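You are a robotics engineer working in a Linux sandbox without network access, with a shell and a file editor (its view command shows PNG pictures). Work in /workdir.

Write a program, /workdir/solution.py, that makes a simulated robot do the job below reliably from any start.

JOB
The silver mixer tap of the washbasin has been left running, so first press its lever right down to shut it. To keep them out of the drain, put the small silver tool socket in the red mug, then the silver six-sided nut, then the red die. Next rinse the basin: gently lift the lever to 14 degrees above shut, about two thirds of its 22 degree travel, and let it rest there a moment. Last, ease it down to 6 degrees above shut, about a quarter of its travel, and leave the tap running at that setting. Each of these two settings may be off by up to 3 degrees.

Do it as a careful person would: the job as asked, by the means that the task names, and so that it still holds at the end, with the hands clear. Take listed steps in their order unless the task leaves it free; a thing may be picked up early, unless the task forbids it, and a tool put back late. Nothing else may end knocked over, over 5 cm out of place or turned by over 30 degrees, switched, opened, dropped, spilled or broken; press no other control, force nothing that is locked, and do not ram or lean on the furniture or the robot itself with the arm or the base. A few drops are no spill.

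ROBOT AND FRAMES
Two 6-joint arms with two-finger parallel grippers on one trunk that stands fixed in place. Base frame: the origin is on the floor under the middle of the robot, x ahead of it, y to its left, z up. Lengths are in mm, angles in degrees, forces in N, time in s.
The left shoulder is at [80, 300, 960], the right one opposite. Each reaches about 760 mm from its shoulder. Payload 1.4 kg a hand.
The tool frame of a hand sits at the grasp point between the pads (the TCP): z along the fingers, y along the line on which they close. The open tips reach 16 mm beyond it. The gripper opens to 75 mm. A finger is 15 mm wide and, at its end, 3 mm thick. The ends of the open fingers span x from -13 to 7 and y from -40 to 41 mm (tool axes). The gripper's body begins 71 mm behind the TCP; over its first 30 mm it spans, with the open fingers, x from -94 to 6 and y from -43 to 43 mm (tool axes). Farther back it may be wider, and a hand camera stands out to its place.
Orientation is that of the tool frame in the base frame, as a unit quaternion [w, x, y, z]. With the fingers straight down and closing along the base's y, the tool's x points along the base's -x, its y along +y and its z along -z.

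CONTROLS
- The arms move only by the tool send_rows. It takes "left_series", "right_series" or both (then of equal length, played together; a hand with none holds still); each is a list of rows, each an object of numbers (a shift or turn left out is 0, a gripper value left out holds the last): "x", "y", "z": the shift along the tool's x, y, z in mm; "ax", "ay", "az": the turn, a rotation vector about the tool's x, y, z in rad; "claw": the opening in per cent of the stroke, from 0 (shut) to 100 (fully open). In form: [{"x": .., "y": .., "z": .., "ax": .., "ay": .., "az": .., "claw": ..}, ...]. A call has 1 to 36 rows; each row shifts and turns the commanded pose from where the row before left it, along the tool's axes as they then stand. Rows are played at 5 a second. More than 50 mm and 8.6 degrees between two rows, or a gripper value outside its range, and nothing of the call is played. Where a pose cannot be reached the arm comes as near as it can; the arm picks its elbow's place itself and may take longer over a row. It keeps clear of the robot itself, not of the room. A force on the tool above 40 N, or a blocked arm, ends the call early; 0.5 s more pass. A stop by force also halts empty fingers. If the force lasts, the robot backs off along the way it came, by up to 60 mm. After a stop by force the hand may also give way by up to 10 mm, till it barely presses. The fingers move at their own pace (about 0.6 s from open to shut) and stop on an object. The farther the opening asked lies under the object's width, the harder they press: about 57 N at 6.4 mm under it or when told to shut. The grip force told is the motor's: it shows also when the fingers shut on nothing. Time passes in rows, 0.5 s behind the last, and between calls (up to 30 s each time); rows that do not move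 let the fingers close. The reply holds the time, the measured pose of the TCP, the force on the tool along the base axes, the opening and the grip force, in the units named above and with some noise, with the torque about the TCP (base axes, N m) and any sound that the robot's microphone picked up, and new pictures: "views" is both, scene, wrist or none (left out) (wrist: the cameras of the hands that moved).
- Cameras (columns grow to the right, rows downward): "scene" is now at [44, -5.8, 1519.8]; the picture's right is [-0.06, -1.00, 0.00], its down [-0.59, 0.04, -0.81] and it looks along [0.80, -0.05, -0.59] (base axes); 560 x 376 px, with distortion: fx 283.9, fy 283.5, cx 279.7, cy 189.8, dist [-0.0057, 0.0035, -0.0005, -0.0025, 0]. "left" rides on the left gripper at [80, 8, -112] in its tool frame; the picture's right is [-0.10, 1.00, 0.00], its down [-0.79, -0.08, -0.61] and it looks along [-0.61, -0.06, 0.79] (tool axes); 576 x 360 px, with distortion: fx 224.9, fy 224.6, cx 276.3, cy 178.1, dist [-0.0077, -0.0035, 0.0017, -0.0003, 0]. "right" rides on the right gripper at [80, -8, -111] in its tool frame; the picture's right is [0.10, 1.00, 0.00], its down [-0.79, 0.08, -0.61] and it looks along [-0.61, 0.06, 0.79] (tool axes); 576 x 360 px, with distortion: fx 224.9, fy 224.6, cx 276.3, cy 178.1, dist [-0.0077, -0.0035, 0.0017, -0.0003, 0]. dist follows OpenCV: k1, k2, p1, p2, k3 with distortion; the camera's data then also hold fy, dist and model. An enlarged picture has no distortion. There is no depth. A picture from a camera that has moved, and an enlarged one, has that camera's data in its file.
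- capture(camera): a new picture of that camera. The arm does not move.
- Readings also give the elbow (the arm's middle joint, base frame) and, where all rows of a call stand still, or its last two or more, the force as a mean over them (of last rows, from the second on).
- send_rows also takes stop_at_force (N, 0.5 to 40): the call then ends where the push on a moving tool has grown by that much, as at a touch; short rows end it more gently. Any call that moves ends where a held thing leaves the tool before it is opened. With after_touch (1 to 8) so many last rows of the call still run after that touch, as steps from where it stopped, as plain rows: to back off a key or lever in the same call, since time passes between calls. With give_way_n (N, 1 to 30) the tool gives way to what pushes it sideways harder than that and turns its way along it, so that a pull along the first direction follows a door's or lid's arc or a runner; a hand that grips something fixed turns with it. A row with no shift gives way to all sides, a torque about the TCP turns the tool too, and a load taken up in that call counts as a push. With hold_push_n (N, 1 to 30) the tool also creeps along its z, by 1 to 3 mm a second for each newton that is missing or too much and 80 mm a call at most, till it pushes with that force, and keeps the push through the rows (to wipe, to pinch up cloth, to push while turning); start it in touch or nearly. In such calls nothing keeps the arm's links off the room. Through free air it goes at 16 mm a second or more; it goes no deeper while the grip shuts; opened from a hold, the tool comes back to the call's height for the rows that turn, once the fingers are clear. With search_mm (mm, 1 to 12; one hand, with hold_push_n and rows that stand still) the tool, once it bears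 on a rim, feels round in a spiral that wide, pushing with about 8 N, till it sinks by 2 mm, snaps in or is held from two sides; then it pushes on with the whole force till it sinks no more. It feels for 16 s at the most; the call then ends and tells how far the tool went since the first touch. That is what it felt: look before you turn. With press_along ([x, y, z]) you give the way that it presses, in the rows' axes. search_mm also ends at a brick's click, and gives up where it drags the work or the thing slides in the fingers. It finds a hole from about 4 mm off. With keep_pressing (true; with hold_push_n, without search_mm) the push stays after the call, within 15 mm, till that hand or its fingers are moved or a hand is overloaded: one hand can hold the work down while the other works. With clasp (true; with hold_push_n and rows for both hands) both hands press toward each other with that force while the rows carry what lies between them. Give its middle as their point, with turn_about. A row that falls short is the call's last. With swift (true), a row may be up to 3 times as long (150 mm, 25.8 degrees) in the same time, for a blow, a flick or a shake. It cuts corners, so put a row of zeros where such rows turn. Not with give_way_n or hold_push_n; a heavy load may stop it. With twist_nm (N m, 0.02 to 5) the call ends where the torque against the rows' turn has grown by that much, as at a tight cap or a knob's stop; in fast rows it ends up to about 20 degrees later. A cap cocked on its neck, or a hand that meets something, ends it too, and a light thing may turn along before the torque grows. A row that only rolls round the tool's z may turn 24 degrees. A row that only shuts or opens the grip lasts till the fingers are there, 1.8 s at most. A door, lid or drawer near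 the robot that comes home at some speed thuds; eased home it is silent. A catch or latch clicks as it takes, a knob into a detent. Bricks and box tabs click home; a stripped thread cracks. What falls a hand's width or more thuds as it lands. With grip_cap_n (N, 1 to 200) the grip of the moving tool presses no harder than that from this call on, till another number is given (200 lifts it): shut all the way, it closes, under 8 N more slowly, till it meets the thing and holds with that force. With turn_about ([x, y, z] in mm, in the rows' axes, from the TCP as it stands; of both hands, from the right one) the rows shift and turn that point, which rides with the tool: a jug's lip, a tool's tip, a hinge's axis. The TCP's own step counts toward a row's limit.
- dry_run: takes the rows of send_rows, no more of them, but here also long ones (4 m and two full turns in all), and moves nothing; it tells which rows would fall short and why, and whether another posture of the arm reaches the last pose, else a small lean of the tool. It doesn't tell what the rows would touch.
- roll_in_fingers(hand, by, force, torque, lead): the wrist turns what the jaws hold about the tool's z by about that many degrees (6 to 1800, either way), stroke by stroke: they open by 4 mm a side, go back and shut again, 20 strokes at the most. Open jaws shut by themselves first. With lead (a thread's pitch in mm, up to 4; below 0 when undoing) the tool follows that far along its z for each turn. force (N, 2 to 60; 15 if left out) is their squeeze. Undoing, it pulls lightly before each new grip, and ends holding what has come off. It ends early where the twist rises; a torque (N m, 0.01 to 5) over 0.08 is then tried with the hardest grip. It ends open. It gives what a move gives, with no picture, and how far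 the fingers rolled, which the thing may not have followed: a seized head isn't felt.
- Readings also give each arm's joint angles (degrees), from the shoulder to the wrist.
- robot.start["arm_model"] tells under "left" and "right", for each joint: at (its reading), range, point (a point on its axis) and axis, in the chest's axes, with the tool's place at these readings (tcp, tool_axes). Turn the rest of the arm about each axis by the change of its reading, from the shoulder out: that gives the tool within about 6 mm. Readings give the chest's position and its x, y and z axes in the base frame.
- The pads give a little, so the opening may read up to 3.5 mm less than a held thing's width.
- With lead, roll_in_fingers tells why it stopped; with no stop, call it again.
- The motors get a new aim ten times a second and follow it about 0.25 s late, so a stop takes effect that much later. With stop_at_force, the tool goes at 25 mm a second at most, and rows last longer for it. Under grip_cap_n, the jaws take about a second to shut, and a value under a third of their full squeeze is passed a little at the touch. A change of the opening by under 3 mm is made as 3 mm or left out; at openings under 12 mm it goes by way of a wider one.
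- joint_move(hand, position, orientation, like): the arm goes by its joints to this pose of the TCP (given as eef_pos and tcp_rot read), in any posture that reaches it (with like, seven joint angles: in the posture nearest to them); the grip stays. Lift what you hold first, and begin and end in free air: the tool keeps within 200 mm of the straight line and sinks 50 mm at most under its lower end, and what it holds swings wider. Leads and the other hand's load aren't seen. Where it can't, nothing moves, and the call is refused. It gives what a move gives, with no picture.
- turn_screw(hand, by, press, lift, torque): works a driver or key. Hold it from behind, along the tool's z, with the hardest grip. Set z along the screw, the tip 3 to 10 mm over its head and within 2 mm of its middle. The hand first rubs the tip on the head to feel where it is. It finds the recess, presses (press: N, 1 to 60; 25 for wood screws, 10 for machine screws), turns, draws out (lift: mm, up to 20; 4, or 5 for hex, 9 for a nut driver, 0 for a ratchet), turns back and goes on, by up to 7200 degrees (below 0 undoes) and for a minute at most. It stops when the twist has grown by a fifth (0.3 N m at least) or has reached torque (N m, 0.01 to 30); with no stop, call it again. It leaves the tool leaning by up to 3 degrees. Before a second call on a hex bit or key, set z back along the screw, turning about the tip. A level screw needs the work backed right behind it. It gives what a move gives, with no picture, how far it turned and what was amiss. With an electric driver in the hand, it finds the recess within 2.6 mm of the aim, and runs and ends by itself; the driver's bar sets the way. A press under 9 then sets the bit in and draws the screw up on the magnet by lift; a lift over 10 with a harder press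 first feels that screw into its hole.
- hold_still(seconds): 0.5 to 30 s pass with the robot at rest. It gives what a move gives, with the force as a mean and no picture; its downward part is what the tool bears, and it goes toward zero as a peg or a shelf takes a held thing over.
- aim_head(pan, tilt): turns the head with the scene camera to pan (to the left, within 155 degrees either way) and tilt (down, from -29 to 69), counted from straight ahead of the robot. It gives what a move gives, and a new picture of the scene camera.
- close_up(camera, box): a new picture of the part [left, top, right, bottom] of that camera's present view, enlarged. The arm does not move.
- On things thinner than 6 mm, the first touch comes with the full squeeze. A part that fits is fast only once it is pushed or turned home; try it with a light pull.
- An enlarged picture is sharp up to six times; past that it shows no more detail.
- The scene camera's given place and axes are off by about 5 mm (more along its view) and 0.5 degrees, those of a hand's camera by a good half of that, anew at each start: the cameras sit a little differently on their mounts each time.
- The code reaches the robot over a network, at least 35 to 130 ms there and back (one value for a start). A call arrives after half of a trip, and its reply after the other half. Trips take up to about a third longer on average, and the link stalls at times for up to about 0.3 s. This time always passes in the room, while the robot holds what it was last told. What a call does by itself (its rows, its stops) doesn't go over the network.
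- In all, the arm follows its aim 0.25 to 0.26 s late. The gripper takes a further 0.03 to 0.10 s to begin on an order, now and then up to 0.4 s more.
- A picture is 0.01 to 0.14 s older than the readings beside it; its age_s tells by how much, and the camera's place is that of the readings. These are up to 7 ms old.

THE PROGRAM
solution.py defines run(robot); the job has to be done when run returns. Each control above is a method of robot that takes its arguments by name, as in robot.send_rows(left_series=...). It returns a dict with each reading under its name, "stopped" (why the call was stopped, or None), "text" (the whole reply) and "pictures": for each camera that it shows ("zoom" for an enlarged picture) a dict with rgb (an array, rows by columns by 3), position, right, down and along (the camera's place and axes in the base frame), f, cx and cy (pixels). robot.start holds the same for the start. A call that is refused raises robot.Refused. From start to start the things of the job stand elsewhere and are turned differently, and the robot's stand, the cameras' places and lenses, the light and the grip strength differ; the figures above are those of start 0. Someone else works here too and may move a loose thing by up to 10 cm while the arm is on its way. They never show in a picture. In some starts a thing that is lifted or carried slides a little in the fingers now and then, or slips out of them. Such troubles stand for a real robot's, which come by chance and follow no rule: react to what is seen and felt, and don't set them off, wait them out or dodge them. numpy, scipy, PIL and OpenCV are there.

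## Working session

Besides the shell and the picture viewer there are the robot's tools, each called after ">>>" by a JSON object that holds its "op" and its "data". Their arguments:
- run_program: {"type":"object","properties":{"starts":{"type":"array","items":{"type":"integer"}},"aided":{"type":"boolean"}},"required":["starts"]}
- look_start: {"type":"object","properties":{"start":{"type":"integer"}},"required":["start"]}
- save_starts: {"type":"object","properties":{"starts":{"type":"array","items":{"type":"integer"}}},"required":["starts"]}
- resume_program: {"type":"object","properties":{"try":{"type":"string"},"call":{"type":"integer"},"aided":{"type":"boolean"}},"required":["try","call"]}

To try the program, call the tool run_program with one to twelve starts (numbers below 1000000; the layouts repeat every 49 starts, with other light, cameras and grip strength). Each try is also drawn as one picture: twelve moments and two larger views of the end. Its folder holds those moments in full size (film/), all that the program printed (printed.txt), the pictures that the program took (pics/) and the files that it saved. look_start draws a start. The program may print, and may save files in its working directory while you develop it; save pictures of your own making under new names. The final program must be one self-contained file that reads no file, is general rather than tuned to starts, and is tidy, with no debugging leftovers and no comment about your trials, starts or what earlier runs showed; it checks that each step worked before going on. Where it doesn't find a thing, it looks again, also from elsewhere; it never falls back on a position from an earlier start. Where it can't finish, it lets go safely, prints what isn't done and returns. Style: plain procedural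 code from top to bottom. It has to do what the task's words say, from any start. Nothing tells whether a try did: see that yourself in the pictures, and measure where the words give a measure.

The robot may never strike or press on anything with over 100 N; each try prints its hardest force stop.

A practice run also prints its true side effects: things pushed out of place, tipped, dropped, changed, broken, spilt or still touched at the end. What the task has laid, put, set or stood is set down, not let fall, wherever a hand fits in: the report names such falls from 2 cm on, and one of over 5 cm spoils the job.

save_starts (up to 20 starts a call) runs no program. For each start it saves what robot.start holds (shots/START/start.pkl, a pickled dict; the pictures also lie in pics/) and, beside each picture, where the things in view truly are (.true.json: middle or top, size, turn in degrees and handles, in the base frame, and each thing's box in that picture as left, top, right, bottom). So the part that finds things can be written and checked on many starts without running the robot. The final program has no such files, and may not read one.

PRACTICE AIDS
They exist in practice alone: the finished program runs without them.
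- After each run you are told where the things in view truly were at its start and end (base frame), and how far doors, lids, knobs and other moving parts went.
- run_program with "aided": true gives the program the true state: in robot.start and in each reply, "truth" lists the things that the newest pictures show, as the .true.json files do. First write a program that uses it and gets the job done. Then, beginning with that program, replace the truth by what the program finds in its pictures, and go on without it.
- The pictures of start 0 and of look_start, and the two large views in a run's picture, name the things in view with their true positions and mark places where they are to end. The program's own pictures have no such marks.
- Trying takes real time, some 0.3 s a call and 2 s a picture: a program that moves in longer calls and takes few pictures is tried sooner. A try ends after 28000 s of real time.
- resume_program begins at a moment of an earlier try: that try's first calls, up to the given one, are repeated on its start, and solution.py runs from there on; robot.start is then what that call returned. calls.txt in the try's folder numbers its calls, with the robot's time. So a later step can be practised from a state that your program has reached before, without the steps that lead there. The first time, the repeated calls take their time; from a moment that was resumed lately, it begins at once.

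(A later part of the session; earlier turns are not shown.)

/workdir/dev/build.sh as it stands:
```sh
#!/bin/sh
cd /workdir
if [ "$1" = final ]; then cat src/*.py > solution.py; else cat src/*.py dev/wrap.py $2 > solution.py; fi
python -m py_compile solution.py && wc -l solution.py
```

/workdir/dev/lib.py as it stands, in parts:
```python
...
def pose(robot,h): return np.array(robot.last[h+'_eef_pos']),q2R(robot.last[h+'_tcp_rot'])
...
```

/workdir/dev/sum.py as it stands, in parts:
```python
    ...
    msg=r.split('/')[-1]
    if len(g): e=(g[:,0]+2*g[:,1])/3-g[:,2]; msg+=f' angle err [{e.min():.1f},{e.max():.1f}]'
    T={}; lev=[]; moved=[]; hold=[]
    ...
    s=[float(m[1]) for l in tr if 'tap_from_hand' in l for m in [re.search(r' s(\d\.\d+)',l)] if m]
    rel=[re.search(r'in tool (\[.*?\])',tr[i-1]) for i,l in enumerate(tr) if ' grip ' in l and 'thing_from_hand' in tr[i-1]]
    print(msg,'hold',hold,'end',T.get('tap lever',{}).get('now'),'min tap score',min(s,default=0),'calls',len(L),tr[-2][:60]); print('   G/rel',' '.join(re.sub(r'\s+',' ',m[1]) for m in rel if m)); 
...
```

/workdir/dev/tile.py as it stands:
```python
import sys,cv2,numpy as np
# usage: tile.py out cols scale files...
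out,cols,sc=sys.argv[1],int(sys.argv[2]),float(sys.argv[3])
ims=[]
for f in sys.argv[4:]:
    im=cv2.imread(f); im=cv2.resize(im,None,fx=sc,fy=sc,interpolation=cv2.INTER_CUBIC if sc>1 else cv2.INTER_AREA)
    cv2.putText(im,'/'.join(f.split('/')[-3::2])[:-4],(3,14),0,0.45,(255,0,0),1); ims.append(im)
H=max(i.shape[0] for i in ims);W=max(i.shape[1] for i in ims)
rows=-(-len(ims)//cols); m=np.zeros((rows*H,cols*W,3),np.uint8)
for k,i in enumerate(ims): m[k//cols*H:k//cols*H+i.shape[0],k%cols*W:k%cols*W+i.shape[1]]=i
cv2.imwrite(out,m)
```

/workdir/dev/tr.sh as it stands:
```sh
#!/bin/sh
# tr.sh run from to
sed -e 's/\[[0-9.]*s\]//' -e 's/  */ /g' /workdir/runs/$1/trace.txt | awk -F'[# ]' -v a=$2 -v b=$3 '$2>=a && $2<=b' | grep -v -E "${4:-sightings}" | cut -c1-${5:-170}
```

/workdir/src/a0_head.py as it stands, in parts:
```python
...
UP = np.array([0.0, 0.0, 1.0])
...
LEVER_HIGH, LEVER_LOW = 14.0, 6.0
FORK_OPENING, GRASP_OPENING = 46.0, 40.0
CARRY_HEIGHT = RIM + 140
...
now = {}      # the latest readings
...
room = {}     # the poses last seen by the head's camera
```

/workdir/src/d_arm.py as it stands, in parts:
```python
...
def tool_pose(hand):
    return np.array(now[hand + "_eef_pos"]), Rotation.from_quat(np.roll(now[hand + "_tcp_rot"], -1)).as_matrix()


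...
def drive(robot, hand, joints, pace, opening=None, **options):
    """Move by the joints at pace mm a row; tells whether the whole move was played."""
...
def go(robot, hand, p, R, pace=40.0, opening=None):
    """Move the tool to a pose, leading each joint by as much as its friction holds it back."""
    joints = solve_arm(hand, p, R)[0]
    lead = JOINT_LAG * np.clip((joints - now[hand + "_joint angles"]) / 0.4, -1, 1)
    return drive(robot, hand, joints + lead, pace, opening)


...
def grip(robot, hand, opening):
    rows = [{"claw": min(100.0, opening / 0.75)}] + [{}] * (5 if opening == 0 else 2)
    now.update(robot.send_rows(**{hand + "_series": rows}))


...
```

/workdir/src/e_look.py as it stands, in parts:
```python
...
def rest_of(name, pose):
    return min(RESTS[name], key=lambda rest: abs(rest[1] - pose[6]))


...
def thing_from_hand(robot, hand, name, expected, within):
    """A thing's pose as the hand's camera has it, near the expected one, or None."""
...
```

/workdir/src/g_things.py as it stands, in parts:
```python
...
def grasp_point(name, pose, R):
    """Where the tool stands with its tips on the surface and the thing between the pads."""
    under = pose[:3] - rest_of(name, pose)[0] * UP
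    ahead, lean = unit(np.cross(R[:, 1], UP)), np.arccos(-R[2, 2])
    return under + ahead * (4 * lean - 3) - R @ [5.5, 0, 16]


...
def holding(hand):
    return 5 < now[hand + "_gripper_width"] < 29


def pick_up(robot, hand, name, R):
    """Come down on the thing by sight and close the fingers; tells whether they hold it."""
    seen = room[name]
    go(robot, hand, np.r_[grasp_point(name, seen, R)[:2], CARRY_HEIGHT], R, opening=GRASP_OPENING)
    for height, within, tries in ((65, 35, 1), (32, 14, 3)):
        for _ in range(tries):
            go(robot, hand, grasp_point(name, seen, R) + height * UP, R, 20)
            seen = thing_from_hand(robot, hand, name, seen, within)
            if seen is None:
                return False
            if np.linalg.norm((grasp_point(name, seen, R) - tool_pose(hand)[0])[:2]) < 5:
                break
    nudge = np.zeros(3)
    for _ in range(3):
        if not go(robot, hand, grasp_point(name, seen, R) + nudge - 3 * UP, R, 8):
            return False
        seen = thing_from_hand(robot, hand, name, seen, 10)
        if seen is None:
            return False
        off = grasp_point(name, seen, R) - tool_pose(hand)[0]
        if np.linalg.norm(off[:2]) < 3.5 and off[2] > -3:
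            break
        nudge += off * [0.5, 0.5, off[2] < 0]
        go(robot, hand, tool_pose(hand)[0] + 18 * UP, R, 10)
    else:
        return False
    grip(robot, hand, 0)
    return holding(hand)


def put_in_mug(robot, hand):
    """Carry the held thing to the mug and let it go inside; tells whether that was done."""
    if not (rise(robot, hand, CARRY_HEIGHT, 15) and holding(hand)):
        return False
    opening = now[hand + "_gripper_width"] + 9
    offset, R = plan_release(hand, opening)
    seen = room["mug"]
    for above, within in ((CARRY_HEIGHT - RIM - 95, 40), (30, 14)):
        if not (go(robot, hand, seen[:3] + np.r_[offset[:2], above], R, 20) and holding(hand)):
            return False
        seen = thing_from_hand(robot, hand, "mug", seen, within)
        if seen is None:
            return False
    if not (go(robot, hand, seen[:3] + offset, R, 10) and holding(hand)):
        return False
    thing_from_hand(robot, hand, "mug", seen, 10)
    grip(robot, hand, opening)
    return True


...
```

```bash
cd /workdir && python - <<'EOF'
s=open('src/g_things.py').read()
a=s.index('def pick_up'); b=s.index('def put_in_mug')
s=s[:a]+'''def between_pads(hand, name, pose):
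    """Whether the fingers, shut where they stand, would take the thing well."""
    p, R = tool_pose(hand)
    x, y, _ = (pose[:3] - p) @ R
    over_surface = p[2] - grasp_point(name, pose, R)[2]
    return -6.5 < x < 4.5 and abs(y) < 4.5 and -3 < over_surface < 1.5 + 0.35 * rest_of(name, pose)[0]


def pick_up(robot, hand, name, R):
    """Come down on the thing by sight and close the fingers; tells whether they hold it."""
    seen = room[name]
    go(robot, hand, np.r_[grasp_point(name, seen, R)[:2], CARRY_HEIGHT], R, opening=GRASP_OPENING)
    for height, within, tries in ((65, 35, 1), (32, 14, 3)):
        for _ in range(tries):
            go(robot, hand, grasp_point(name, seen, R) + height * UP, R, 20)
            seen = thing_from_hand(robot, hand, name, seen, within)
            if seen is None:
                return False
            if np.linalg.norm((grasp_point(name, seen, R) - tool_pose(hand)[0])[:2]) < 5:
                break
    nudge = np.zeros(3)
    for _ in range(5):
        if not go(robot, hand, grasp_point(name, seen, R) + nudge, R, 8):
            return False
        seen = thing_from_hand(robot, hand, name, seen, 10)
        if seen is None:
            return False
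        if between_pads(hand, name, seen):
            drive(robot, hand, np.array(now[hand + "_joint angles"]), 8)
            grip(robot, hand, 0)
            if now[hand + "_gripper_width"] < 29:
                return holding(hand)
            grip(robot, hand, GRASP_OPENING)
            nudge += 3 * UP
        off = grasp_point(name, seen, R) - tool_pose(hand)[0]
        nudge += 0.6 * off
        if np.linalg.norm(off[:2]) > 3 or off[2] > 0:
            go(robot, hand, tool_pose(hand)[0] + 18 * UP, R, 10)
    return False


'''+s[b:]
open('src/g_things.py','w').write(s)
s=open('src/a0_head.py').read()
s=s.replace('46.0, 40.0','46.0, 34.0')
open('src/a0_head.py','w').write(s)
s=open('dev/sum.py').read()
s=s.replace('(g[:,0]+2*g[:,1])/3','(g[:,0]+g[:,1])/2')
s=s.replace("for i,l in enumerate(tr) if ' grip ' in l and 'thing_from_hand' in tr[i-1]]","for i,l in enumerate(tr) if ' grip ' in l and 'thing_from_hand' in tr[i-1] and 'mug' not in tr[i-1]]")
open('dev/sum.py','w').write(s)
EOF
dev/build.sh dev
```

```text
1078 solution.py
```

>>> {"op": "run_program", "data": {"starts": [0,2,5,9,10,11,12,13,14,15,16,17], "aided": true}}

```text
start 0: the program ran to its end; ended at 198 s after 160 calls; force stops 0; side effects: none; picture: runs/017_start0/film.png
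truly, at the start (base frame, mm): tap lever middle [859.0, -200.0, 1001.0], turned to 20.0 degrees (shut 0.0, open 22.0); socket middle [499.0, 25.0, 863.0], turned -17.0 degrees; mug middle [540.0, 151.0, 898.0], turned 91.0 degrees; nut middle [514.0, -100.0, 854.0], turned -92.0 degrees; dice middle [507.0, 61.0, 858.0], turned 157.0 degrees
truly, at the end (base frame, mm): tap lever middle [856.0, -200.0, 997.0], turned to 5.5 degrees (shut 0.0, open 22.0); socket middle [542.0, 142.0, 864.0], turned 1.0 degrees; mug middle [540.0, 151.0, 898.0], turned 91.0 degrees; nut middle [538.0, 114.0, 860.0], turned 14.0 degrees; dice middle [563.0, 132.0, 864.0], turned -82.0 degrees; guest towel middle [523.0, -672.0, 1114.0], its own corners [[451.0, -684.0, 987.0], [610.0, -686.0, 993.0], [590.0, -659.0, 991.0], [431.0, -663.0, 1000.0]], 7% lying open
truly, parts that move: tap lever turns from 0 (shut) to 22 (open) degrees: 20 at the start, -0 to 20 on the way, 5.5 at the end; soap dispenser pump slides from 0 (shut) to 13 (open) mm: -0 at the start, -0 to -0 on the way, -0 at the end; left vanity unit door turns from 0 (shut) to 108 (open) degrees: 0 at the start, 0 to 0 on the way, 0 at the end
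The job is done.

start 2: the program ran to its end; ended at 197 s after 159 calls; force stops 0; side effects: none; picture: runs/017_start2/film.png
truly, at the start (base frame, mm): tap lever middle [719.0, -479.0, 1001.0], turned to 20.0 degrees (shut 0.0, open 22.0); socket middle [482.0, -213.0, 863.0], turned -26.0 degrees; mug middle [700.0, -5.0, 898.0], turned 51.0 degrees; nut middle [593.0, -90.0, 854.0], turned -129.0 degrees; dice middle [618.0, -59.0, 858.0], turned -129.0 degrees; plug middle [670.0, -568.0, 863.0], turned -129.0 degrees; right vanity unit door middle [327.0, -417.0, 461.0], turned to 0.0 degrees (shut 0.0, open 108.0)
truly, at the end (base frame, mm): tap lever middle [717.0, -477.0, 998.0], turned to 6.4 degrees (shut 0.0, open 22.0); mug middle [700.0, -4.0, 898.0], turned 51.0 degrees; nut middle [692.0, -23.0, 865.0], turned -102.0 degrees; dice middle [700.0, -5.0, 864.0], turned -139.0 degrees; guest towel middle [158.0, -625.0, 1114.0], its own corners [[95.0, -588.0, 987.0], [216.0, -692.0, 993.0], [218.0, -658.0, 991.0], [94.0, -559.0, 1000.0]], 7% lying open; soap dispenser pump middle [544.0, -725.0, 1008.0], slid to -0.0 (shut 0.0, open 13.0); soap dispenser middle [536.0, -730.0, 918.0], turned -149.0 degrees
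truly, parts that move: tap lever turns from 0 (shut) to 22 (open) degrees: 20 at the start, -0 to 20 on the way, 6.4 at the end; right vanity unit door turns from 0 (shut) to 108 (open) degrees: 0 at the start, 0 to 0 on the way, 0 at the end; soap dispenser pump slides from 0 (shut) to 13 (open) mm: -0 at the start, -0 to -0 on the way, -0 at the end; left vanity unit door turns from 0 (shut) to 108 (open) degrees: 0 at the start, 0 to 0 on the way, 0 at the end
The job is done.

start 5: the program ran to its end; ended at 214 s after 203 calls; force stops 0; side effects: none; picture: runs/017_start5/film.png
truly, at the start (base frame, mm): tap lever middle [813.0, -132.0, 1001.0], turned to 20.0 degrees (shut 0.0, open 22.0); socket middle [461.0, 28.0, 863.0], turned 71.0 degrees; mug middle [505.0, 230.0, 898.0], turned 89.0 degrees; nut middle [474.0, 111.0, 854.0], turned 165.0 degrees; dice middle [478.0, 145.0, 858.0], turned 30.0 degrees; guest towel middle [461.0, -593.0, 1114.0], its own corners [[389.0, -602.0, 987.0], [548.0, -610.0, 993.0], [528.0, -582.0, 991.0], [370.0, -581.0, 1000.0]], 7% lying open; right vanity unit door middle [465.0, -325.0, 461.0], turned to 0.0 degrees (shut 0.0, open 108.0); plug middle [828.0, -232.0, 863.0], turned -91.0 degrees; soap dispenser middle [823.0, -442.0, 918.0], turned -111.0 degrees
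truly, at the end (base frame, mm): tap lever middle [809.0, -132.0, 998.0], turned to 6.5 degrees (shut 0.0, open 22.0); socket middle [515.0, 229.0, 864.0], turned 77.0 degrees; mug middle [504.0, 230.0, 898.0], turned 89.0 degrees; nut middle [481.0, 218.0, 864.0], turned 43.0 degrees; guest towel middle [461.0, -593.0, 1114.0], its own corners [[389.0, -602.0, 987.0], [548.0, -610.0, 993.0], [528.0, -582.0, 991.0], [370.0, -581.0, 1000.0]], 7% lying open
truly, parts that move: tap lever turns from 0 (shut) to 22 (open) degrees: 20 at the start, -0 to 20 on the way, 6.5 at the end; right vanity unit door turns from 0 (shut) to 108 (open) degrees: 0 at the start, 0 to 0 on the way, 0 at the end; soap dispenser pump slides from 0 (shut) to 13 (open) mm: -0 at the start, -0 to -0 on the way, -0 at the end; left vanity unit door turns from 0 (shut) to 108 (open) degrees: 0 at the start, 0 to 0 on the way, 0 at the end
The job is done.

start 9: the program ran to its end; ended at 115 s after 81 calls; force stops 0; side effects: none; picture: runs/017_start9/film.png
truly, at the start (base frame, mm): tap lever middle [861.0, -224.0, 1001.0], turned to 20.0 degrees (shut 0.0, open 22.0); socket middle [517.0, -51.0, 863.0], turned -67.0 degrees; mug middle [566.0, 148.0, 898.0], turned 87.0 degrees; nut middle [514.0, 18.0, 854.0], turned 71.0 degrees; dice middle [526.0, 62.0, 858.0], turned 30.0 degrees; guest towel middle [495.0, -672.0, 1114.0], its own corners [[422.0, -679.0, 987.0], [580.0, -692.0, 993.0], [562.0, -664.0, 991.0], [404.0, -657.0, 1000.0]], 7% lying open; right vanity unit door middle [508.0, -405.0, 461.0], turned to 0.0 degrees (shut 0.0, open 108.0)
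truly, at the end (base frame, mm): tap lever middle [857.0, -223.0, 996.0], turned to -0.0 degrees (shut 0.0, open 22.0); socket middle [517.0, -51.0, 863.0], turned -67.0 degrees; mug middle [566.0, 148.0, 898.0], turned 87.0 degrees; nut middle [514.0, 18.0, 854.0], turned 71.0 degrees; dice middle [526.0, 62.0, 858.0], turned 30.0 degrees; guest towel middle [495.0, -672.0, 1114.0], its own corners [[422.0, -679.0, 987.0], [580.0, -692.0, 993.0], [562.0, -664.0, 991.0], [404.0, -657.0, 1000.0]], 7% lying open
truly, parts that move: tap lever turns from 0 (shut) to 22 (open) degrees: 20 at the start, -0 to 20 on the way, -0 at the end; right vanity unit door turns from 0 (shut) to 108 (open) degrees: 0 at the start, 0 to 0 on the way, 0 at the end; soap dispenser pump slides from 0 (shut) to 13 (open) mm: -0 at the start, -0 to -0 on the way, -0 at the end; left vanity unit door turns from 0 (shut) to 108 (open) degrees: 0 at the start, 0 to 0 on the way, 0 at the end
#50 t59 pick_up ==> False [0.1s]
#57 t71 pick_up ==> False [0.1s]
#64 t84 pick_up ==> False [0.1s]
#71 t96 pick_up ==> False [0.1s]
#78 t109 pick_up ==> False [0.1s]
#81 t115 stow ==> False [3.4s]
Not done: put the socket in the mug; put the nut in the mug; put the die in the mug; rinse the basin; leave the tap running low

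start 10: the program ran to its end; ended at 205 s after 177 calls; force stops 0; side effects: none; picture: runs/017_start10/film.png
truly, at the start (base frame, mm): tap lever middle [865.0, -157.0, 1001.0], turned to 20.0 degrees (shut 0.0, open 22.0); socket middle [515.0, 39.0, 863.0], turned 35.0 degrees; mug middle [541.0, 190.0, 898.0], turned 92.0 degrees; nut middle [501.0, -35.0, 854.0], turned -100.0 degrees; dice middle [520.0, 110.0, 858.0], turned -179.0 degrees; right vanity unit door middle [527.0, -366.0, 461.0], turned to 0.0 degrees (shut 0.0, open 108.0)
truly, at the end (base frame, mm): tap lever middle [862.0, -157.0, 997.0], turned to 6.2 degrees (shut 0.0, open 22.0); socket middle [538.0, 160.0, 864.0], turned -83.0 degrees; mug middle [541.0, 190.0, 898.0], turned 92.0 degrees; nut middle [521.0, 175.0, 860.0], turned -147.0 degrees; dice middle [557.0, 177.0, 864.0], turned 24.0 degrees; guest towel middle [535.0, -634.0, 1114.0], its own corners [[463.0, -646.0, 987.0], [622.0, -646.0, 993.0], [602.0, -620.0, 991.0], [443.0, -626.0, 1000.0]], 7% lying open
truly, parts that move: tap lever turns from 0 (shut) to 22 (open) degrees: 20 at the start, -0 to 20 on the way, 6.2 at the end; right vanity unit door turns from 0 (shut) to 108 (open) degrees: 0 at the start, 0 to 0 on the way, 0 at the end; soap dispenser pump slides from 0 (shut) to 13 (open) mm: -0 at the start, -0 to -0 on the way, -0 at the end; left vanity unit door turns from 0 (shut) to 108 (open) degrees: 0 at the start, 0 to 0 on the way, 0 at the end
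The job is done.

start 11: the program ran to its end; ended at 197 s after 172 calls; force stops 0; side effects: none; picture: runs/017_start11/film.png
truly, at the start (base frame, mm): tap lever middle [854.0, -246.0, 1001.0], turned to 20.0 degrees (shut 0.0, open 22.0); socket middle [513.0, -179.0, 863.0], turned -55.0 degrees; mug middle [563.0, 129.0, 898.0], turned 87.0 degrees; nut middle [511.0, 3.0, 854.0], turned 81.0 degrees; dice middle [509.0, -41.0, 858.0], turned -58.0 degrees
truly, at the end (base frame, mm): tap lever middle [850.0, -246.0, 997.0], turned to 5.7 degrees (shut 0.0, open 22.0); mug middle [563.0, 129.0, 898.0], turned 87.0 degrees; nut middle [572.0, 113.0, 864.0], turned -180.0 degrees; dice middle [561.0, 109.0, 877.0], turned 16.0 degrees; guest towel middle [481.0, -690.0, 1114.0], its own corners [[408.0, -697.0, 987.0], [567.0, -711.0, 993.0], [549.0, -683.0, 991.0], [391.0, -674.0, 1000.0]], 7% lying open
truly, parts that move: tap lever turns from 0 (shut) to 22 (open) degrees: 20 at the start, -0 to 20 on the way, 5.7 at the end; soap dispenser pump slides from 0 (shut) to 13 (open) mm: -0 at the start, -0 to -0 on the way, -0 at the end; left vanity unit door turns from 0 (shut) to 108 (open) degrees: 0 at the start, 0 to 0 on the way, 0 at the end
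The job is done.

start 12: the program ran to its end; ended at 166 s after 148 calls; force stops 0; side effects: none; picture: runs/017_start12/film.png
truly, at the start (base frame, mm): tap lever middle [829.0, -236.0, 1001.0], turned to 20.0 degrees (shut 0.0, open 22.0); socket middle [498.0, -67.0, 863.0], turned -32.0 degrees; mug middle [551.0, 149.0, 898.0], turned 85.0 degrees; nut middle [495.0, -20.0, 854.0], turned -138.0 degrees; dice middle [502.0, 30.0, 858.0], turned -70.0 degrees; guest towel middle [443.0, -667.0, 1114.0], its own corners [[370.0, -671.0, 987.0], [528.0, -691.0, 993.0], [511.0, -662.0, 991.0], [353.0, -648.0, 1000.0]], 7% lying open; right vanity unit door middle [468.0, -401.0, 461.0], turned to 0.0 degrees (shut 0.0, open 108.0); plug middle [837.0, -337.0, 863.0], turned -95.0 degrees
truly, at the end (base frame, mm): tap lever middle [825.0, -235.0, 996.0], turned to -0.0 degrees (shut 0.0, open 22.0); socket middle [498.0, -67.0, 863.0], turned -32.0 degrees; mug middle [551.0, 149.0, 898.0], turned 85.0 degrees; nut middle [495.0, -20.0, 854.0], turned -138.0 degrees; dice middle [502.0, 30.0, 858.0], turned -70.0 degrees; guest towel middle [443.0, -667.0, 1114.0], its own corners [[370.0, -671.0, 987.0], [528.0, -691.0, 993.0], [511.0, -662.0, 991.0], [353.0, -648.0, 1000.0]], 7% lying open
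truly, parts that move: tap lever turns from 0 (shut) to 22 (open) degrees: 20 at the start, -0 to 20 on the way, -0 at the end; right vanity unit door turns from 0 (shut) to 108 (open) degrees: 0 at the start, 0 to 0 on the way, 0 at the end; soap dispenser pump slides from 0 (shut) to 13 (open) mm: -0 at the start, -0 to -0 on the way, -0 at the end; left vanity unit door turns from 0 (shut) to 108 (open) degrees: 0 at the start, 0 to 0 on the way, 0 at the end
#62 t67 pick_up ==> False [0.6s]
#82 t89 pick_up ==> False [0.6s]
#103 t112 pick_up ==> False [0.6s]
#124 t136 pick_up ==> False [0.6s]
#144 t158 pick_up ==> False [0.6s]
#148 t166 stow ==> False [6.2s]
Not done: put the socket in the mug; put the nut in the mug; put the die in the mug; rinse the basin; leave the tap running low

start 13: the program ran to its end; ended at 191 s after 165 calls; force stops 0; side effects: none; picture: runs/017_start13/film.png
truly, at the start (base frame, mm): tap lever middle [822.0, -153.0, 1001.0], turned to 20.0 degrees (shut 0.0, open 22.0); socket middle [492.0, 23.0, 863.0], turned 119.0 degrees; mug middle [542.0, 231.0, 898.0], turned 85.0 degrees; nut middle [486.0, 108.0, 854.0], turned -174.0 degrees; dice middle [504.0, 150.0, 858.0], turned 36.0 degrees; guest towel middle [437.0, -586.0, 1114.0], its own corners [[364.0, -590.0, 987.0], [522.0, -609.0, 993.0], [505.0, -580.0, 991.0], [347.0, -568.0, 1000.0]], 7% lying open; right vanity unit door middle [461.0, -319.0, 461.0], turned to 0.0 degrees (shut 0.0, open 108.0); plug middle [830.0, -254.0, 863.0], turned -95.0 degrees; soap dispenser middle [809.0, -463.0, 918.0], turned -115.0 degrees
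truly, at the end (base frame, mm): tap lever middle [818.0, -153.0, 997.0], turned to 6.2 degrees (shut 0.0, open 22.0); socket middle [531.0, 199.0, 864.0], turned -156.0 degrees; mug middle [541.0, 231.0, 898.0], turned 85.0 degrees; nut middle [546.0, 226.0, 860.0], turned -111.0 degrees; guest towel middle [437.0, -586.0, 1114.0], its own corners [[364.0, -590.0, 987.0], [522.0, -609.0, 993.0], [505.0, -580.0, 991.0], [347.0, -568.0, 1000.0]], 7% lying open
truly, parts that move: tap lever turns from 0 (shut) to 22 (open) degrees: 20 at the start, -0 to 20 on the way, 6.2 at the end; right vanity unit door turns from 0 (shut) to 108 (open) degrees: 0 at the start, 0 to 0 on the way, 0 at the end; soap dispenser pump slides from 0 (shut) to 13 (open) mm: -0 at the start, -0 to -0 on the way, -0 at the end; left vanity unit door turns from 0 (shut) to 108 (open) degrees: 0 at the start, 0 to 0 on the way, 0 at the end
The job is done.

start 14: the program ran to its end; ended at 220 s after 205 calls; force stops 0; side effects: none; picture: runs/017_start14/film.png
truly, at the start (base frame, mm): tap lever middle [841.0, -109.0, 1001.0], turned to 20.0 degrees (shut 0.0, open 22.0); socket middle [483.0, -52.0, 863.0], turned 180.0 degrees; mug middle [491.0, 212.0, 898.0], turned 97.0 degrees; nut middle [470.0, 51.0, 854.0], turned -48.0 degrees; dice middle [475.0, 128.0, 858.0], turned 67.0 degrees; guest towel middle [550.0, -609.0, 1114.0], its own corners [[479.0, -628.0, 987.0], [637.0, -615.0, 993.0], [615.0, -590.0, 991.0], [458.0, -609.0, 1000.0]], 7% lying open; toothbrush middle [806.0, 233.0, 948.0], turned 125.0 degrees; plastic cup middle [818.0, 211.0, 900.0], turned -83.0 degrees; right vanity unit door middle [520.0, -343.0, 461.0], turned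 to 0.0 degrees (shut 0.0, open 108.0)
truly, at the end (base frame, mm): tap lever middle [838.0, -109.0, 997.0], turned to 6.1 degrees (shut 0.0, open 22.0); socket middle [487.0, 184.0, 864.0], turned -120.0 degrees; mug middle [490.0, 212.0, 898.0], turned 96.0 degrees; nut middle [483.0, 206.0, 860.0], turned 94.0 degrees; dice middle [506.0, 211.0, 864.0], turned 50.0 degrees; guest towel middle [550.0, -609.0, 1114.0], its own corners [[479.0, -628.0, 987.0], [637.0, -615.0, 993.0], [615.0, -590.0, 991.0], [458.0, -609.0, 1000.0]], 7% lying open
truly, parts that move: tap lever turns from 0 (shut) to 22 (open) degrees: 20 at the start, -0 to 20 on the way, 6.1 at the end; right vanity unit door turns from 0 (shut) to 108 (open) degrees: 0 at the start, 0 to 0 on the way, 0 at the end; soap dispenser pump slides from 0 (shut) to 13 (open) mm: -0 at the start, -0 to -0 on the way, -0 at the end; left vanity unit door turns from 0 (shut) to 108 (open) degrees: 0 at the start, 0 to 0 on the way, 0 at the end
The job is done.

start 15: the program ran to its end; ended at 217 s after 179 calls; force stops 0; side effects: none; picture: runs/017_start15/film.png
truly, at the start (base frame, mm): tap lever middle [835.0, -168.0, 1001.0], turned to 20.0 degrees (shut 0.0, open 22.0); socket middle [473.0, -125.0, 863.0], turned 33.0 degrees; mug middle [503.0, 172.0, 898.0], turned 93.0 degrees; nut middle [475.0, -40.0, 854.0], turned 146.0 degrees; dice middle [481.0, 89.0, 858.0], turned 175.0 degrees; toothbrush middle [820.0, 174.0, 948.0], turned 122.0 degrees; right vanity unit door middle [501.0, -384.0, 461.0], turned to 0.0 degrees (shut 0.0, open 108.0)
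truly, at the end (base frame, mm): tap lever middle [831.0, -169.0, 997.0], turned to 5.5 degrees (shut 0.0, open 22.0); mug middle [503.0, 172.0, 898.0], turned 93.0 degrees; nut middle [515.0, 148.0, 865.0], turned -166.0 degrees; dice middle [515.0, 172.0, 877.0], turned 138.0 degrees; guest towel middle [515.0, -652.0, 1114.0], its own corners [[443.0, -666.0, 987.0], [602.0, -663.0, 993.0], [581.0, -636.0, 991.0], [423.0, -646.0, 1000.0]], 7% lying open
truly, parts that move: tap lever turns from 0 (shut) to 22 (open) degrees: 20 at the start, -0 to 20 on the way, 5.5 at the end; right vanity unit door turns from 0 (shut) to 108 (open) degrees: 0 at the start, 0 to 0 on the way, 0 at the end; soap dispenser pump slides from 0 (shut) to 13 (open) mm: -0 at the start, -0 to -0 on the way, -0 at the end; left vanity unit door turns from 0 (shut) to 108 (open) degrees: 0 at the start, 0 to 0 on the way, 0 at the end
#78 t96 pick_up ==> False [0.4s]
The job is done.

start 16: the program ran to its end; ended at 185 s after 160 calls; force stops 0; side effects: none; picture: runs/017_start16/film.png
truly, at the start (base frame, mm): tap lever middle [609.0, -595.0, 1001.0], turned to 20.0 degrees (shut 0.0, open 22.0); socket middle [445.0, -245.0, 863.0], turned -102.0 degrees; mug middle [594.0, -121.0, 898.0], turned 51.0 degrees; nut middle [479.0, -199.0, 854.0], turned 151.0 degrees; dice middle [512.0, -174.0, 858.0], turned -129.0 degrees; plastic cup middle [822.0, -356.0, 900.0], turned -129.0 degrees; toothbrush middle [815.0, -380.0, 948.0], turned -105.0 degrees; toothbrush middle [829.0, -332.0, 948.0], turned 79.0 degrees; left vanity unit door middle [465.0, -225.0, 461.0], turned to 0.0 degrees (shut 0.0, open 108.0)
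truly, at the end (base frame, mm): tap lever middle [607.0, -593.0, 997.0], turned to 5.9 degrees (shut 0.0, open 22.0); mug middle [595.0, -121.0, 898.0], turned 51.0 degrees; guest towel middle [47.0, -736.0, 1114.0], its own corners [[-16.0, -699.0, 987.0], [104.0, -803.0, 993.0], [106.0, -770.0, 991.0], [-17.0, -670.0, 1000.0]], 7% lying open; soap dispenser pump middle [432.0, -839.0, 1008.0], slid to -0.0 (shut 0.0, open 13.0); plug middle [559.0, -684.0, 863.0], turned -129.0 degrees; soap dispenser middle [424.0, -844.0, 918.0], turned -149.0 degrees
truly, parts that move: tap lever turns from 0 (shut) to 22 (open) degrees: 20 at the start, -0 to 20 on the way, 5.9 at the end; left vanity unit door turns from 0 (shut) to 108 (open) degrees: 0 at the start, 0 to 0 on the way, 0 at the end; soap dispenser pump slides from 0 (shut) to 13 (open) mm: -0 at the start, -0 to -0 on the way, -0 at the end
The job is done.

start 17: the program ran to its end; ended at 196 s after 165 calls; force stops 0; side effects: none; picture: runs/017_start17/film.png
truly, at the start (base frame, mm): tap lever middle [846.0, -236.0, 1001.0], turned to 20.0 degrees (shut 0.0, open 22.0); socket middle [491.0, -63.0, 863.0], turned 41.0 degrees; mug middle [540.0, 128.0, 898.0], turned 89.0 degrees; nut middle [493.0, -8.0, 854.0], turned -179.0 degrees; dice middle [517.0, 42.0, 858.0], turned -146.0 degrees
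truly, at the end (base frame, mm): tap lever middle [843.0, -235.0, 998.0], turned to 6.6 degrees (shut 0.0, open 22.0); mug middle [540.0, 128.0, 898.0], turned 89.0 degrees; nut middle [529.0, 114.0, 865.0], turned -61.0 degrees; dice middle [556.0, 114.0, 864.0], turned -126.0 degrees; guest towel middle [492.0, -694.0, 1114.0], its own corners [[419.0, -703.0, 987.0], [578.0, -711.0, 993.0], [559.0, -684.0, 991.0], [400.0, -682.0, 1000.0]], 7% lying open
truly, parts that move: tap lever turns from 0 (shut) to 22 (open) degrees: 20 at the start, -0 to 20 on the way, 6.6 at the end; soap dispenser pump slides from 0 (shut) to 13 (open) mm: -0 at the start, -0 to -0 on the way, -0 at the end; left vanity unit door turns from 0 (shut) to 108 (open) degrees: 0 at the start, 0 to 0 on the way, 0 at the end
The job is done.
```

```bash
cd /workdir && python dev/sum.py 017; dev/tr.sh 017_start9 43 52 'angle_by' 260; echo; dev/tr.sh 017_start12 43 63 'angle_by' 220; echo;  dev/tr.sh 017_start15 66 80 'angle_by' 220
```

```text
017_start0 angle err [-0.8,0.4] hold [14.7] end 5.5 min tap score 0.47 calls 161 The job is done.
   G/rel [0.4 0.4 5.8] [ 3. 0. 13.9] [ 0.2 -1.8 9. ]
017_start2 angle err [-0.7,1.0] hold [13.9] end 6.4 min tap score 0.5 calls 160 The job is done.
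   G/rel [ 1.1 -1.4 2.6] [ 1.8 -1.5 11.9] [-1.3 -1.4 8.7]
   moved ['#84 mug [0. 1. 0.]']
017_start5 angle err [-0.5,1.4] hold [14.9] end 6.5 min tap score 0.46 calls 204 The job is done.
   G/rel [-4. -3.3 7.2] [ 1.3 1.7 13.8] [ 3.2 -1.7 10.3]
   moved ['#62 mug [-1.  0.  0.]']
017_start9 angle err [-0.3,1.2] hold [] end -0.0 min tap score 0.56 calls 82 Not done: put the socket in the mug; put the nut in the mug;
   G/rel 
017_start10 angle err [-0.5,5.0] hold [13.1] end 6.2 min tap score 0.27 calls 178 The job is done.
   G/rel [ 0.8 -0.6 6.8] [ 0.8 1.2 11.8] [ 1. -1.6 8.5]
017_start11 angle err [-0.6,0.8] hold [14.6] end 5.7 min tap score 0.45 calls 173 The job is done.
   G/rel [-0.9 1.3 1.8] [ 1.6 -0.6 13.1] [-0.3 -1.9 7.6]
   moved ['#65 socket [-4. -3.  0.]']
017_start12 angle err [-0.5,0.2] hold [] end -0.0 min tap score 0.51 calls 149 Not done: put the socket in the mug; put the nut in the mug;
   G/rel 
017_start13 angle err [-0.5,1.0] hold [13.7] end 6.2 min tap score 0.41 calls 166 The job is done.
   G/rel [-3.8 2.2 6.6] [ 1.3 0.1 13.1] [ 1.4 -0.9 10.2]
   moved ['#65 mug [-1.  0.  0.]']
017_start14 angle err [-0.3,0.5] hold [14.6] end 6.1 min tap score 0.48 calls 206 The job is done.
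   G/rel [-0.9 0.4 5.4] [-0.2 1.7 12.6] [ 1.1 -0.6 10.9]
   moved ['#66 mug [-1.  0.  0.]', '#78 nut [-7. -4.  0.]']
017_start15 angle err [-0.5,1.6] hold [15.5] end 5.5 min tap score 0.45 calls 180 The job is done.
   G/rel [-5.1 1.5 6.3] [ 1.5 -0.3 13.9] [ 1.2 1.7 13.5] [ 0.3 -2.6 9.5]
   moved ['#78 nut [ 17. -21.   0.]']
017_start16 angle err [-0.5,1.0] hold [14.4] end 5.9 min tap score 0.52 calls 161 The job is done.
   G/rel [-1.4 0.1 3.9] [ 1.7 -0.4 10.8] [ 0.7 -1.2 8.9]
   moved ['#62 mug [1. 0. 0.]']
017_start17 angle err [-0.8,0.5] hold [15.0] end 6.6 min tap score 0.5 calls 166 The job is done.
   G/rel [-0.5 -1.8 3.4] [ 0.3 -0.5 12.7] [-0.3 -1.7 12.8]
#43 t47 tap_from_hand [-14. -11. 33.3 1.3 -4. -0.9 0.5] true -0.0 off [-1.8 20.8 54.1] F [6.9, -0.2, 0.4] s0.61 
#44 t49 go right [ 653.1 -221.8 1034.8] err [-0.7 0.6 -2.6] lean 1 q4 108 F [4.5, 0.0, -0.2] 
#45 t52 go right [ 341.9 -368. 1010. ] err [-2.2 1. 0.9] lean 0 q4 143 F [1.8, 0.9, 2.9] 
#46 t52 tap_from_head [ 881.4 -213. 985.6 -0. -0. 178. 2.2] true [875.0, -224.0, 985.0] -0.0 s0.53 
#46 t52 shut_tap ==> True 
#47 t52 sightings mug 0.73@[ 330. -343. 95.]/0 
#47 t52 sightings socket 0.63@[ 371. -157. 12.]/0 0.41@[ 180. -329. -98.]/90 0.36@[ 344. -157. 8.]/90 
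#47 t52 sightings nut 0.66@[ 378. -227. 3.]/-0 0.51@[ 402. -404. 8.]/90 0.47@[ 374. -161. 8.]/90 
#47 t52 sightings die 0.74@[ 367. -272. 7.]/0 
#47 t52 survey mug [563. 141.2 945.4 -0.2 0. ] err [-3. -6.8 47.4] at [ 330.5 -343. ] | socket [515.7 -43.2 863. 0. 0. ] err [-1.3 7.8 0. ] at [ 371.4 -157. ] | nut [511.6 26.9 854. 43.9 -0. ] err [-2.4 8.9 0. ] at [ 377.9 -226.9] | die [523.8 71.6 858. 30. 0.
#47 t52 plan_grasp socket left dir -37 swing 0 tilt 30 gap 25 
#48 t57 go left [512.3 -40.7 990. ] err [-0.6 -1.6 -1.3] lean 5 q4 28 F [-5.5, 4.4, -2.8] 
#49 t59 go left [512.3 -40.7 931.6] err [-1.2 -0.9 -6.3] lean 1 q4 37 F [1.7, -1.4, 1.5] 
#50 t59 thing_from_hand socket None in tool None w 34.4 s0.25 
#50 t59 pick_up ==> False 
#51 t60 grip left 34 -> 34.4 0.0 N at [511.1 -41.6 925.3] 
#52 t62 go left [511.1 -41.6 990. ] err [0.3 0.2 5.9] lean 6 q4 28 F [0.1, -0.7, -0.8] 

#43 t48 go right [ 630.2 -236.3 1013.6] err [ 0.9 -0.7 -1.8] lean 1 q4 114 F [5.2, 0.2, -1.2] 
#44 t51 go right [ 336.8 -387. 1010. ] err [ 1.4 -1.3 3. ] lean 1 q4 143 F [2.1, 0.2, 2.0] 
#45 t51 tap_from_head [ 832.8 -236. 984. -0. 0.1 173.8 3.6] true [843.0, -237.0, 985.0] -0.0 s0.49 
#45 t51 shut_tap ==> True 
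#46 t51 sightings mug 0.72@[ 330. -335. 96.]/0 
#46 t51 sightings socket 0.67@[ 362. -133. 14.]/0 0.40@[ 361. -133. 9.]/90 0.38@[ 288. -415. 9.]/90 
#46 t51 sightings nut 0.59@[ 370. -179. 5.]/-0 0.49@[ 250. -133. -131.]/-0 0.45@[ 349. -133. 5.]/-0 
#46 t51 sightings die 0.80@[ 367. -230. 9.]/0 
#46 t51 survey mug [541.3 132.6 944.8 0.2 0. ] err [ -9.7 -16.4 46.8] at [ 329.9 -334.8] | socket [487.4 -64.6 863. 0. 0. ] err [-10.6 2.4 0. ] at [ 362. -132.9] | nut [484.7 -18.1 854. 14. -0. ] err [-10.3 1.9 0. ] at [
#46 t51 plan_grasp socket left dir -54 swing -14 tilt 30 gap 15 
#47 t56 go left [485. -61.2 990. ] err [-0.4 -3. 2.1] lean 4 q4 28 F [-5.6, 5.5, -2.4] 
#48 t57 go left [485. -61.2 931.6] err [-1.3 0.6 -0.2] lean 0 q4 42 F [-0.7, -0.4, -0.2] 
#49 t57 thing_from_hand socket [ 9.1 -10.2 -4.9 -1.9 1.2 -0. 0. ] in tool [19.7 2.1 73.2] w 34.6 s0.63 
#50 t58 go left [494.1 -71.5 893.7] err [-1.2 0.1 -4.8] lean 0 q4 44 F [2.1, -1.1, 1.4] 
#51 t58 thing_from_hand socket [ 8.5 -10.6 -5.2 -1.8 1.7 -0. 0. ] in tool [11.1 0.3 29.5] w 34.6 s0.63 
#52 t60 go left [493.5 -71.9 861.4] err [-0.4 1.4 9.3] lean 0 q4 51 F [-1.3, 1.2, 3.9] 
#53 t60 thing_from_hand socket [ 10.5 -11.9 -5.9 -1.9 0.8 -0. 0. ] in tool [ 0.1 0.4 15.6] w 34.6 s0.69 
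#54 t61 go left [493.1 -70.5 888.7] err [-0.5 0.3 -0.8] lean 0 q4 45 F [-3.6, 2.1, -2.3] 
#55 t63 go left [497. -74.8 854.7] err [-0.5 0.6 15.1] lean 1 q4 49 F [3.3, -1.5, 8.6] 
#56 t63 thing_from_hand socket [ 9.8 -11.1 -6.4 -1.7 1.1 -0.1 0. ] in tool [ 5.3 -0.4 12.2] w 34.6 s0.67 
#57 t64 go left [495.2 -72.8 848.4] err [ 1.2 -1. 21.4] lean 1 q4 52 F [2.8, -1.2, 9.3] 
#58 t64 thing_from_hand socket [ 10.1 -10.8 -6.5 -1.6 0.7 -0.1 0. ] in tool [ 5.3 -0.2 12.4] w 34.6 s0.70 
#59 t66 go left [494.7 -71.4 842.5] err [ 1.3 -2.3 26.6] lean 2 q4 54 F [1.2, 0.1, 9.9] 
#60 t66 thing_from_hand socket [ 9.8 -10.9 -7.1 -1.6 0.8 -0.2 0. ] in tool [ 5.1 -0.1 12.4] w 34.6 s0.70 
#61 t67 go left [493.7 -70.6 836.2] err [ 2.3 -2.9 32.5] lean 2 q4 56 F [1.2, -0.5, 12.5] 
#62 t67 thing_from_hand socket [ 9.9 -11.1 -7.5 -1.4 0.9 -0.2 0. ] in tool [ 4.9 -0.3 12.5] w 34.6 s0.69 
#62 t67 pick_up ==> False 
#63 t68 grip left 34 -> 34.6 0.1 N at [495.9 -73.5 868.7] 

#66 t80 grip left 25 -> 24.6 0.0 N at [500.2 154.5 935.2] 
#66 t80 put_in_mug ==> True 
#67 t81 go left [500.2 154.5 990. ] err [0.8 1.3 0. ] lean 0 q4 52 F [-6.3, 2.5, -3.1] 
#68 t84 go left [ 340.3 374.6 1010. ] err [-0.2 -2.3 1. ] lean 1 q4 143 F [1.8, -1.1, 1.9] 
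#68 t84 stow ==> True 
#69 t84 sightings mug 0.74@[ 324. -343. 95.]/0 
#69 t84 sightings nut 0.61@[ 366. -150. 3.]/-0 0.50@[ 391. -411. 7.]/90 0.41@[ 368. -149. 7.]/90 
#69 t84 sightings die 0.80@[ 352. -280. 7.]/0 0.60@[ 269. -295. -112.]/0 
#69 t84 survey mug [501.5 159.9 946. -0.6 0. ] err [ -1.5 -12.1 48. ] at [ 323.7 -343.5] | nut [469.2 -35.7 854. -1.5 -0. ] err [-5.8 4.3 0. ] at [ 365.8 -149.8] | die [476.3 95. 858. -2.8 0. ] err [-4.7 6. 0. ] at [ 352
#69 t84 plan_grasp nut left dir -32 swing 7 tilt 25 gap 61 
#70 t88 go left [466.6 -34.1 990. ] err [-1.7 -0. -0.4] lean 1 q4 28 F [4.4, -4.4, 1.8] 
#71 t89 go left [466.6 -34.1 931.8] err [-0.7 0.4 -1.8] lean 0 q4 50 F [3.6, -3.8, 0.6] 
#72 t89 thing_from_hand nut [ 2.8 1.9 3.6 0.3 0.9 -2.5 0. ] in tool [26. 3.3 67.7] w 33.6 s0.60 
#73 t91 go left [469.4 -32.2 902.5] err [1.6 0.6 0.7] lean 0 q4 57 F [0.4, -1.1, 1.9] 
#74 t91 thing_from_hand nut [ 2. 2.9 4.6 0.4 0.4 -0.9 0. ] in tool [18.4 -1.1 40.6] w 33.6 s0.52 
#75 t93 go left [468.6 -31.2 871.5] err [-0.5 0.3 -0.5] lean 0 q4 64 F [0.5, -0.1, 2.8] 
#76 t93 thing_from_hand nut [ 2.6 2.1 3.8 0.5 2.2 -4.1 0. ] in tool [ 1.5 -0.3 13.9] w 33.6 s0.66 
#78 t96 grip left 0 -> 0.0 44.6 N at [468.3 -31.6 872.6] 
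#78 t96 pick_up ==> False 
#79 t98 grip left 34 -> 34.0 0.0 N at [468.3 -31.5 872.6] 
#80 t99 go left [468.3 -31.5 952.6] err [-0.2 0.9 -3. ] lean 0 q4 42 F [-5.6, 5.4, -2.7] 
```

```bash
cd /workdir && grep check_mount runs/017_start{9,12,15,10}/trace.txt; python dev/tile.py dev/t.png 3 0.85 runs/017_start9/dbg_050.jpg runs/017_start12/dbg_051.jpg runs/017_start12/dbg_053.jpg runs/017_start12/dbg_062.jpg runs/017_start15/dbg_076.jpg $(ls runs/017_start12/dbg_0*.jpg | sed -n 2,3p) $(ls runs/017_start15/dbg_0*.jpg | sed -n 2,3p)
```

```text
runs/017_start9/trace.txt:#12 t16 check_mount left [-2.5 -3.7  5.1] s0.71 [0.0s]
runs/017_start9/trace.txt:#13 t16 check_mount right [ 1.9  0.8 -1.8] s0.72 [0.1s]
runs/017_start12/trace.txt:#12 t16 check_mount left [-6.1 -0.3 -3. ] s0.48 [0.1s]
runs/017_start12/trace.txt:#13 t16 check_mount right [-0.7  1.5 -3.5] s0.70 [0.0s]
runs/017_start15/trace.txt:#12 t16 check_mount left [-1.2  1.4  3.5] s0.74 [0.0s]
runs/017_start15/trace.txt:#13 t16 check_mount right [-4.6 -1.2  4.4] s0.63 [0.1s]
runs/017_start10/trace.txt:#12 t16 check_mount left [ 2.5 -2.5 -0.2] s0.73 [0.1s]
runs/017_start10/trace.txt:#13 t16 check_mount right [-0.4 -4.5  1.4] s0.72 [0.0s]
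```

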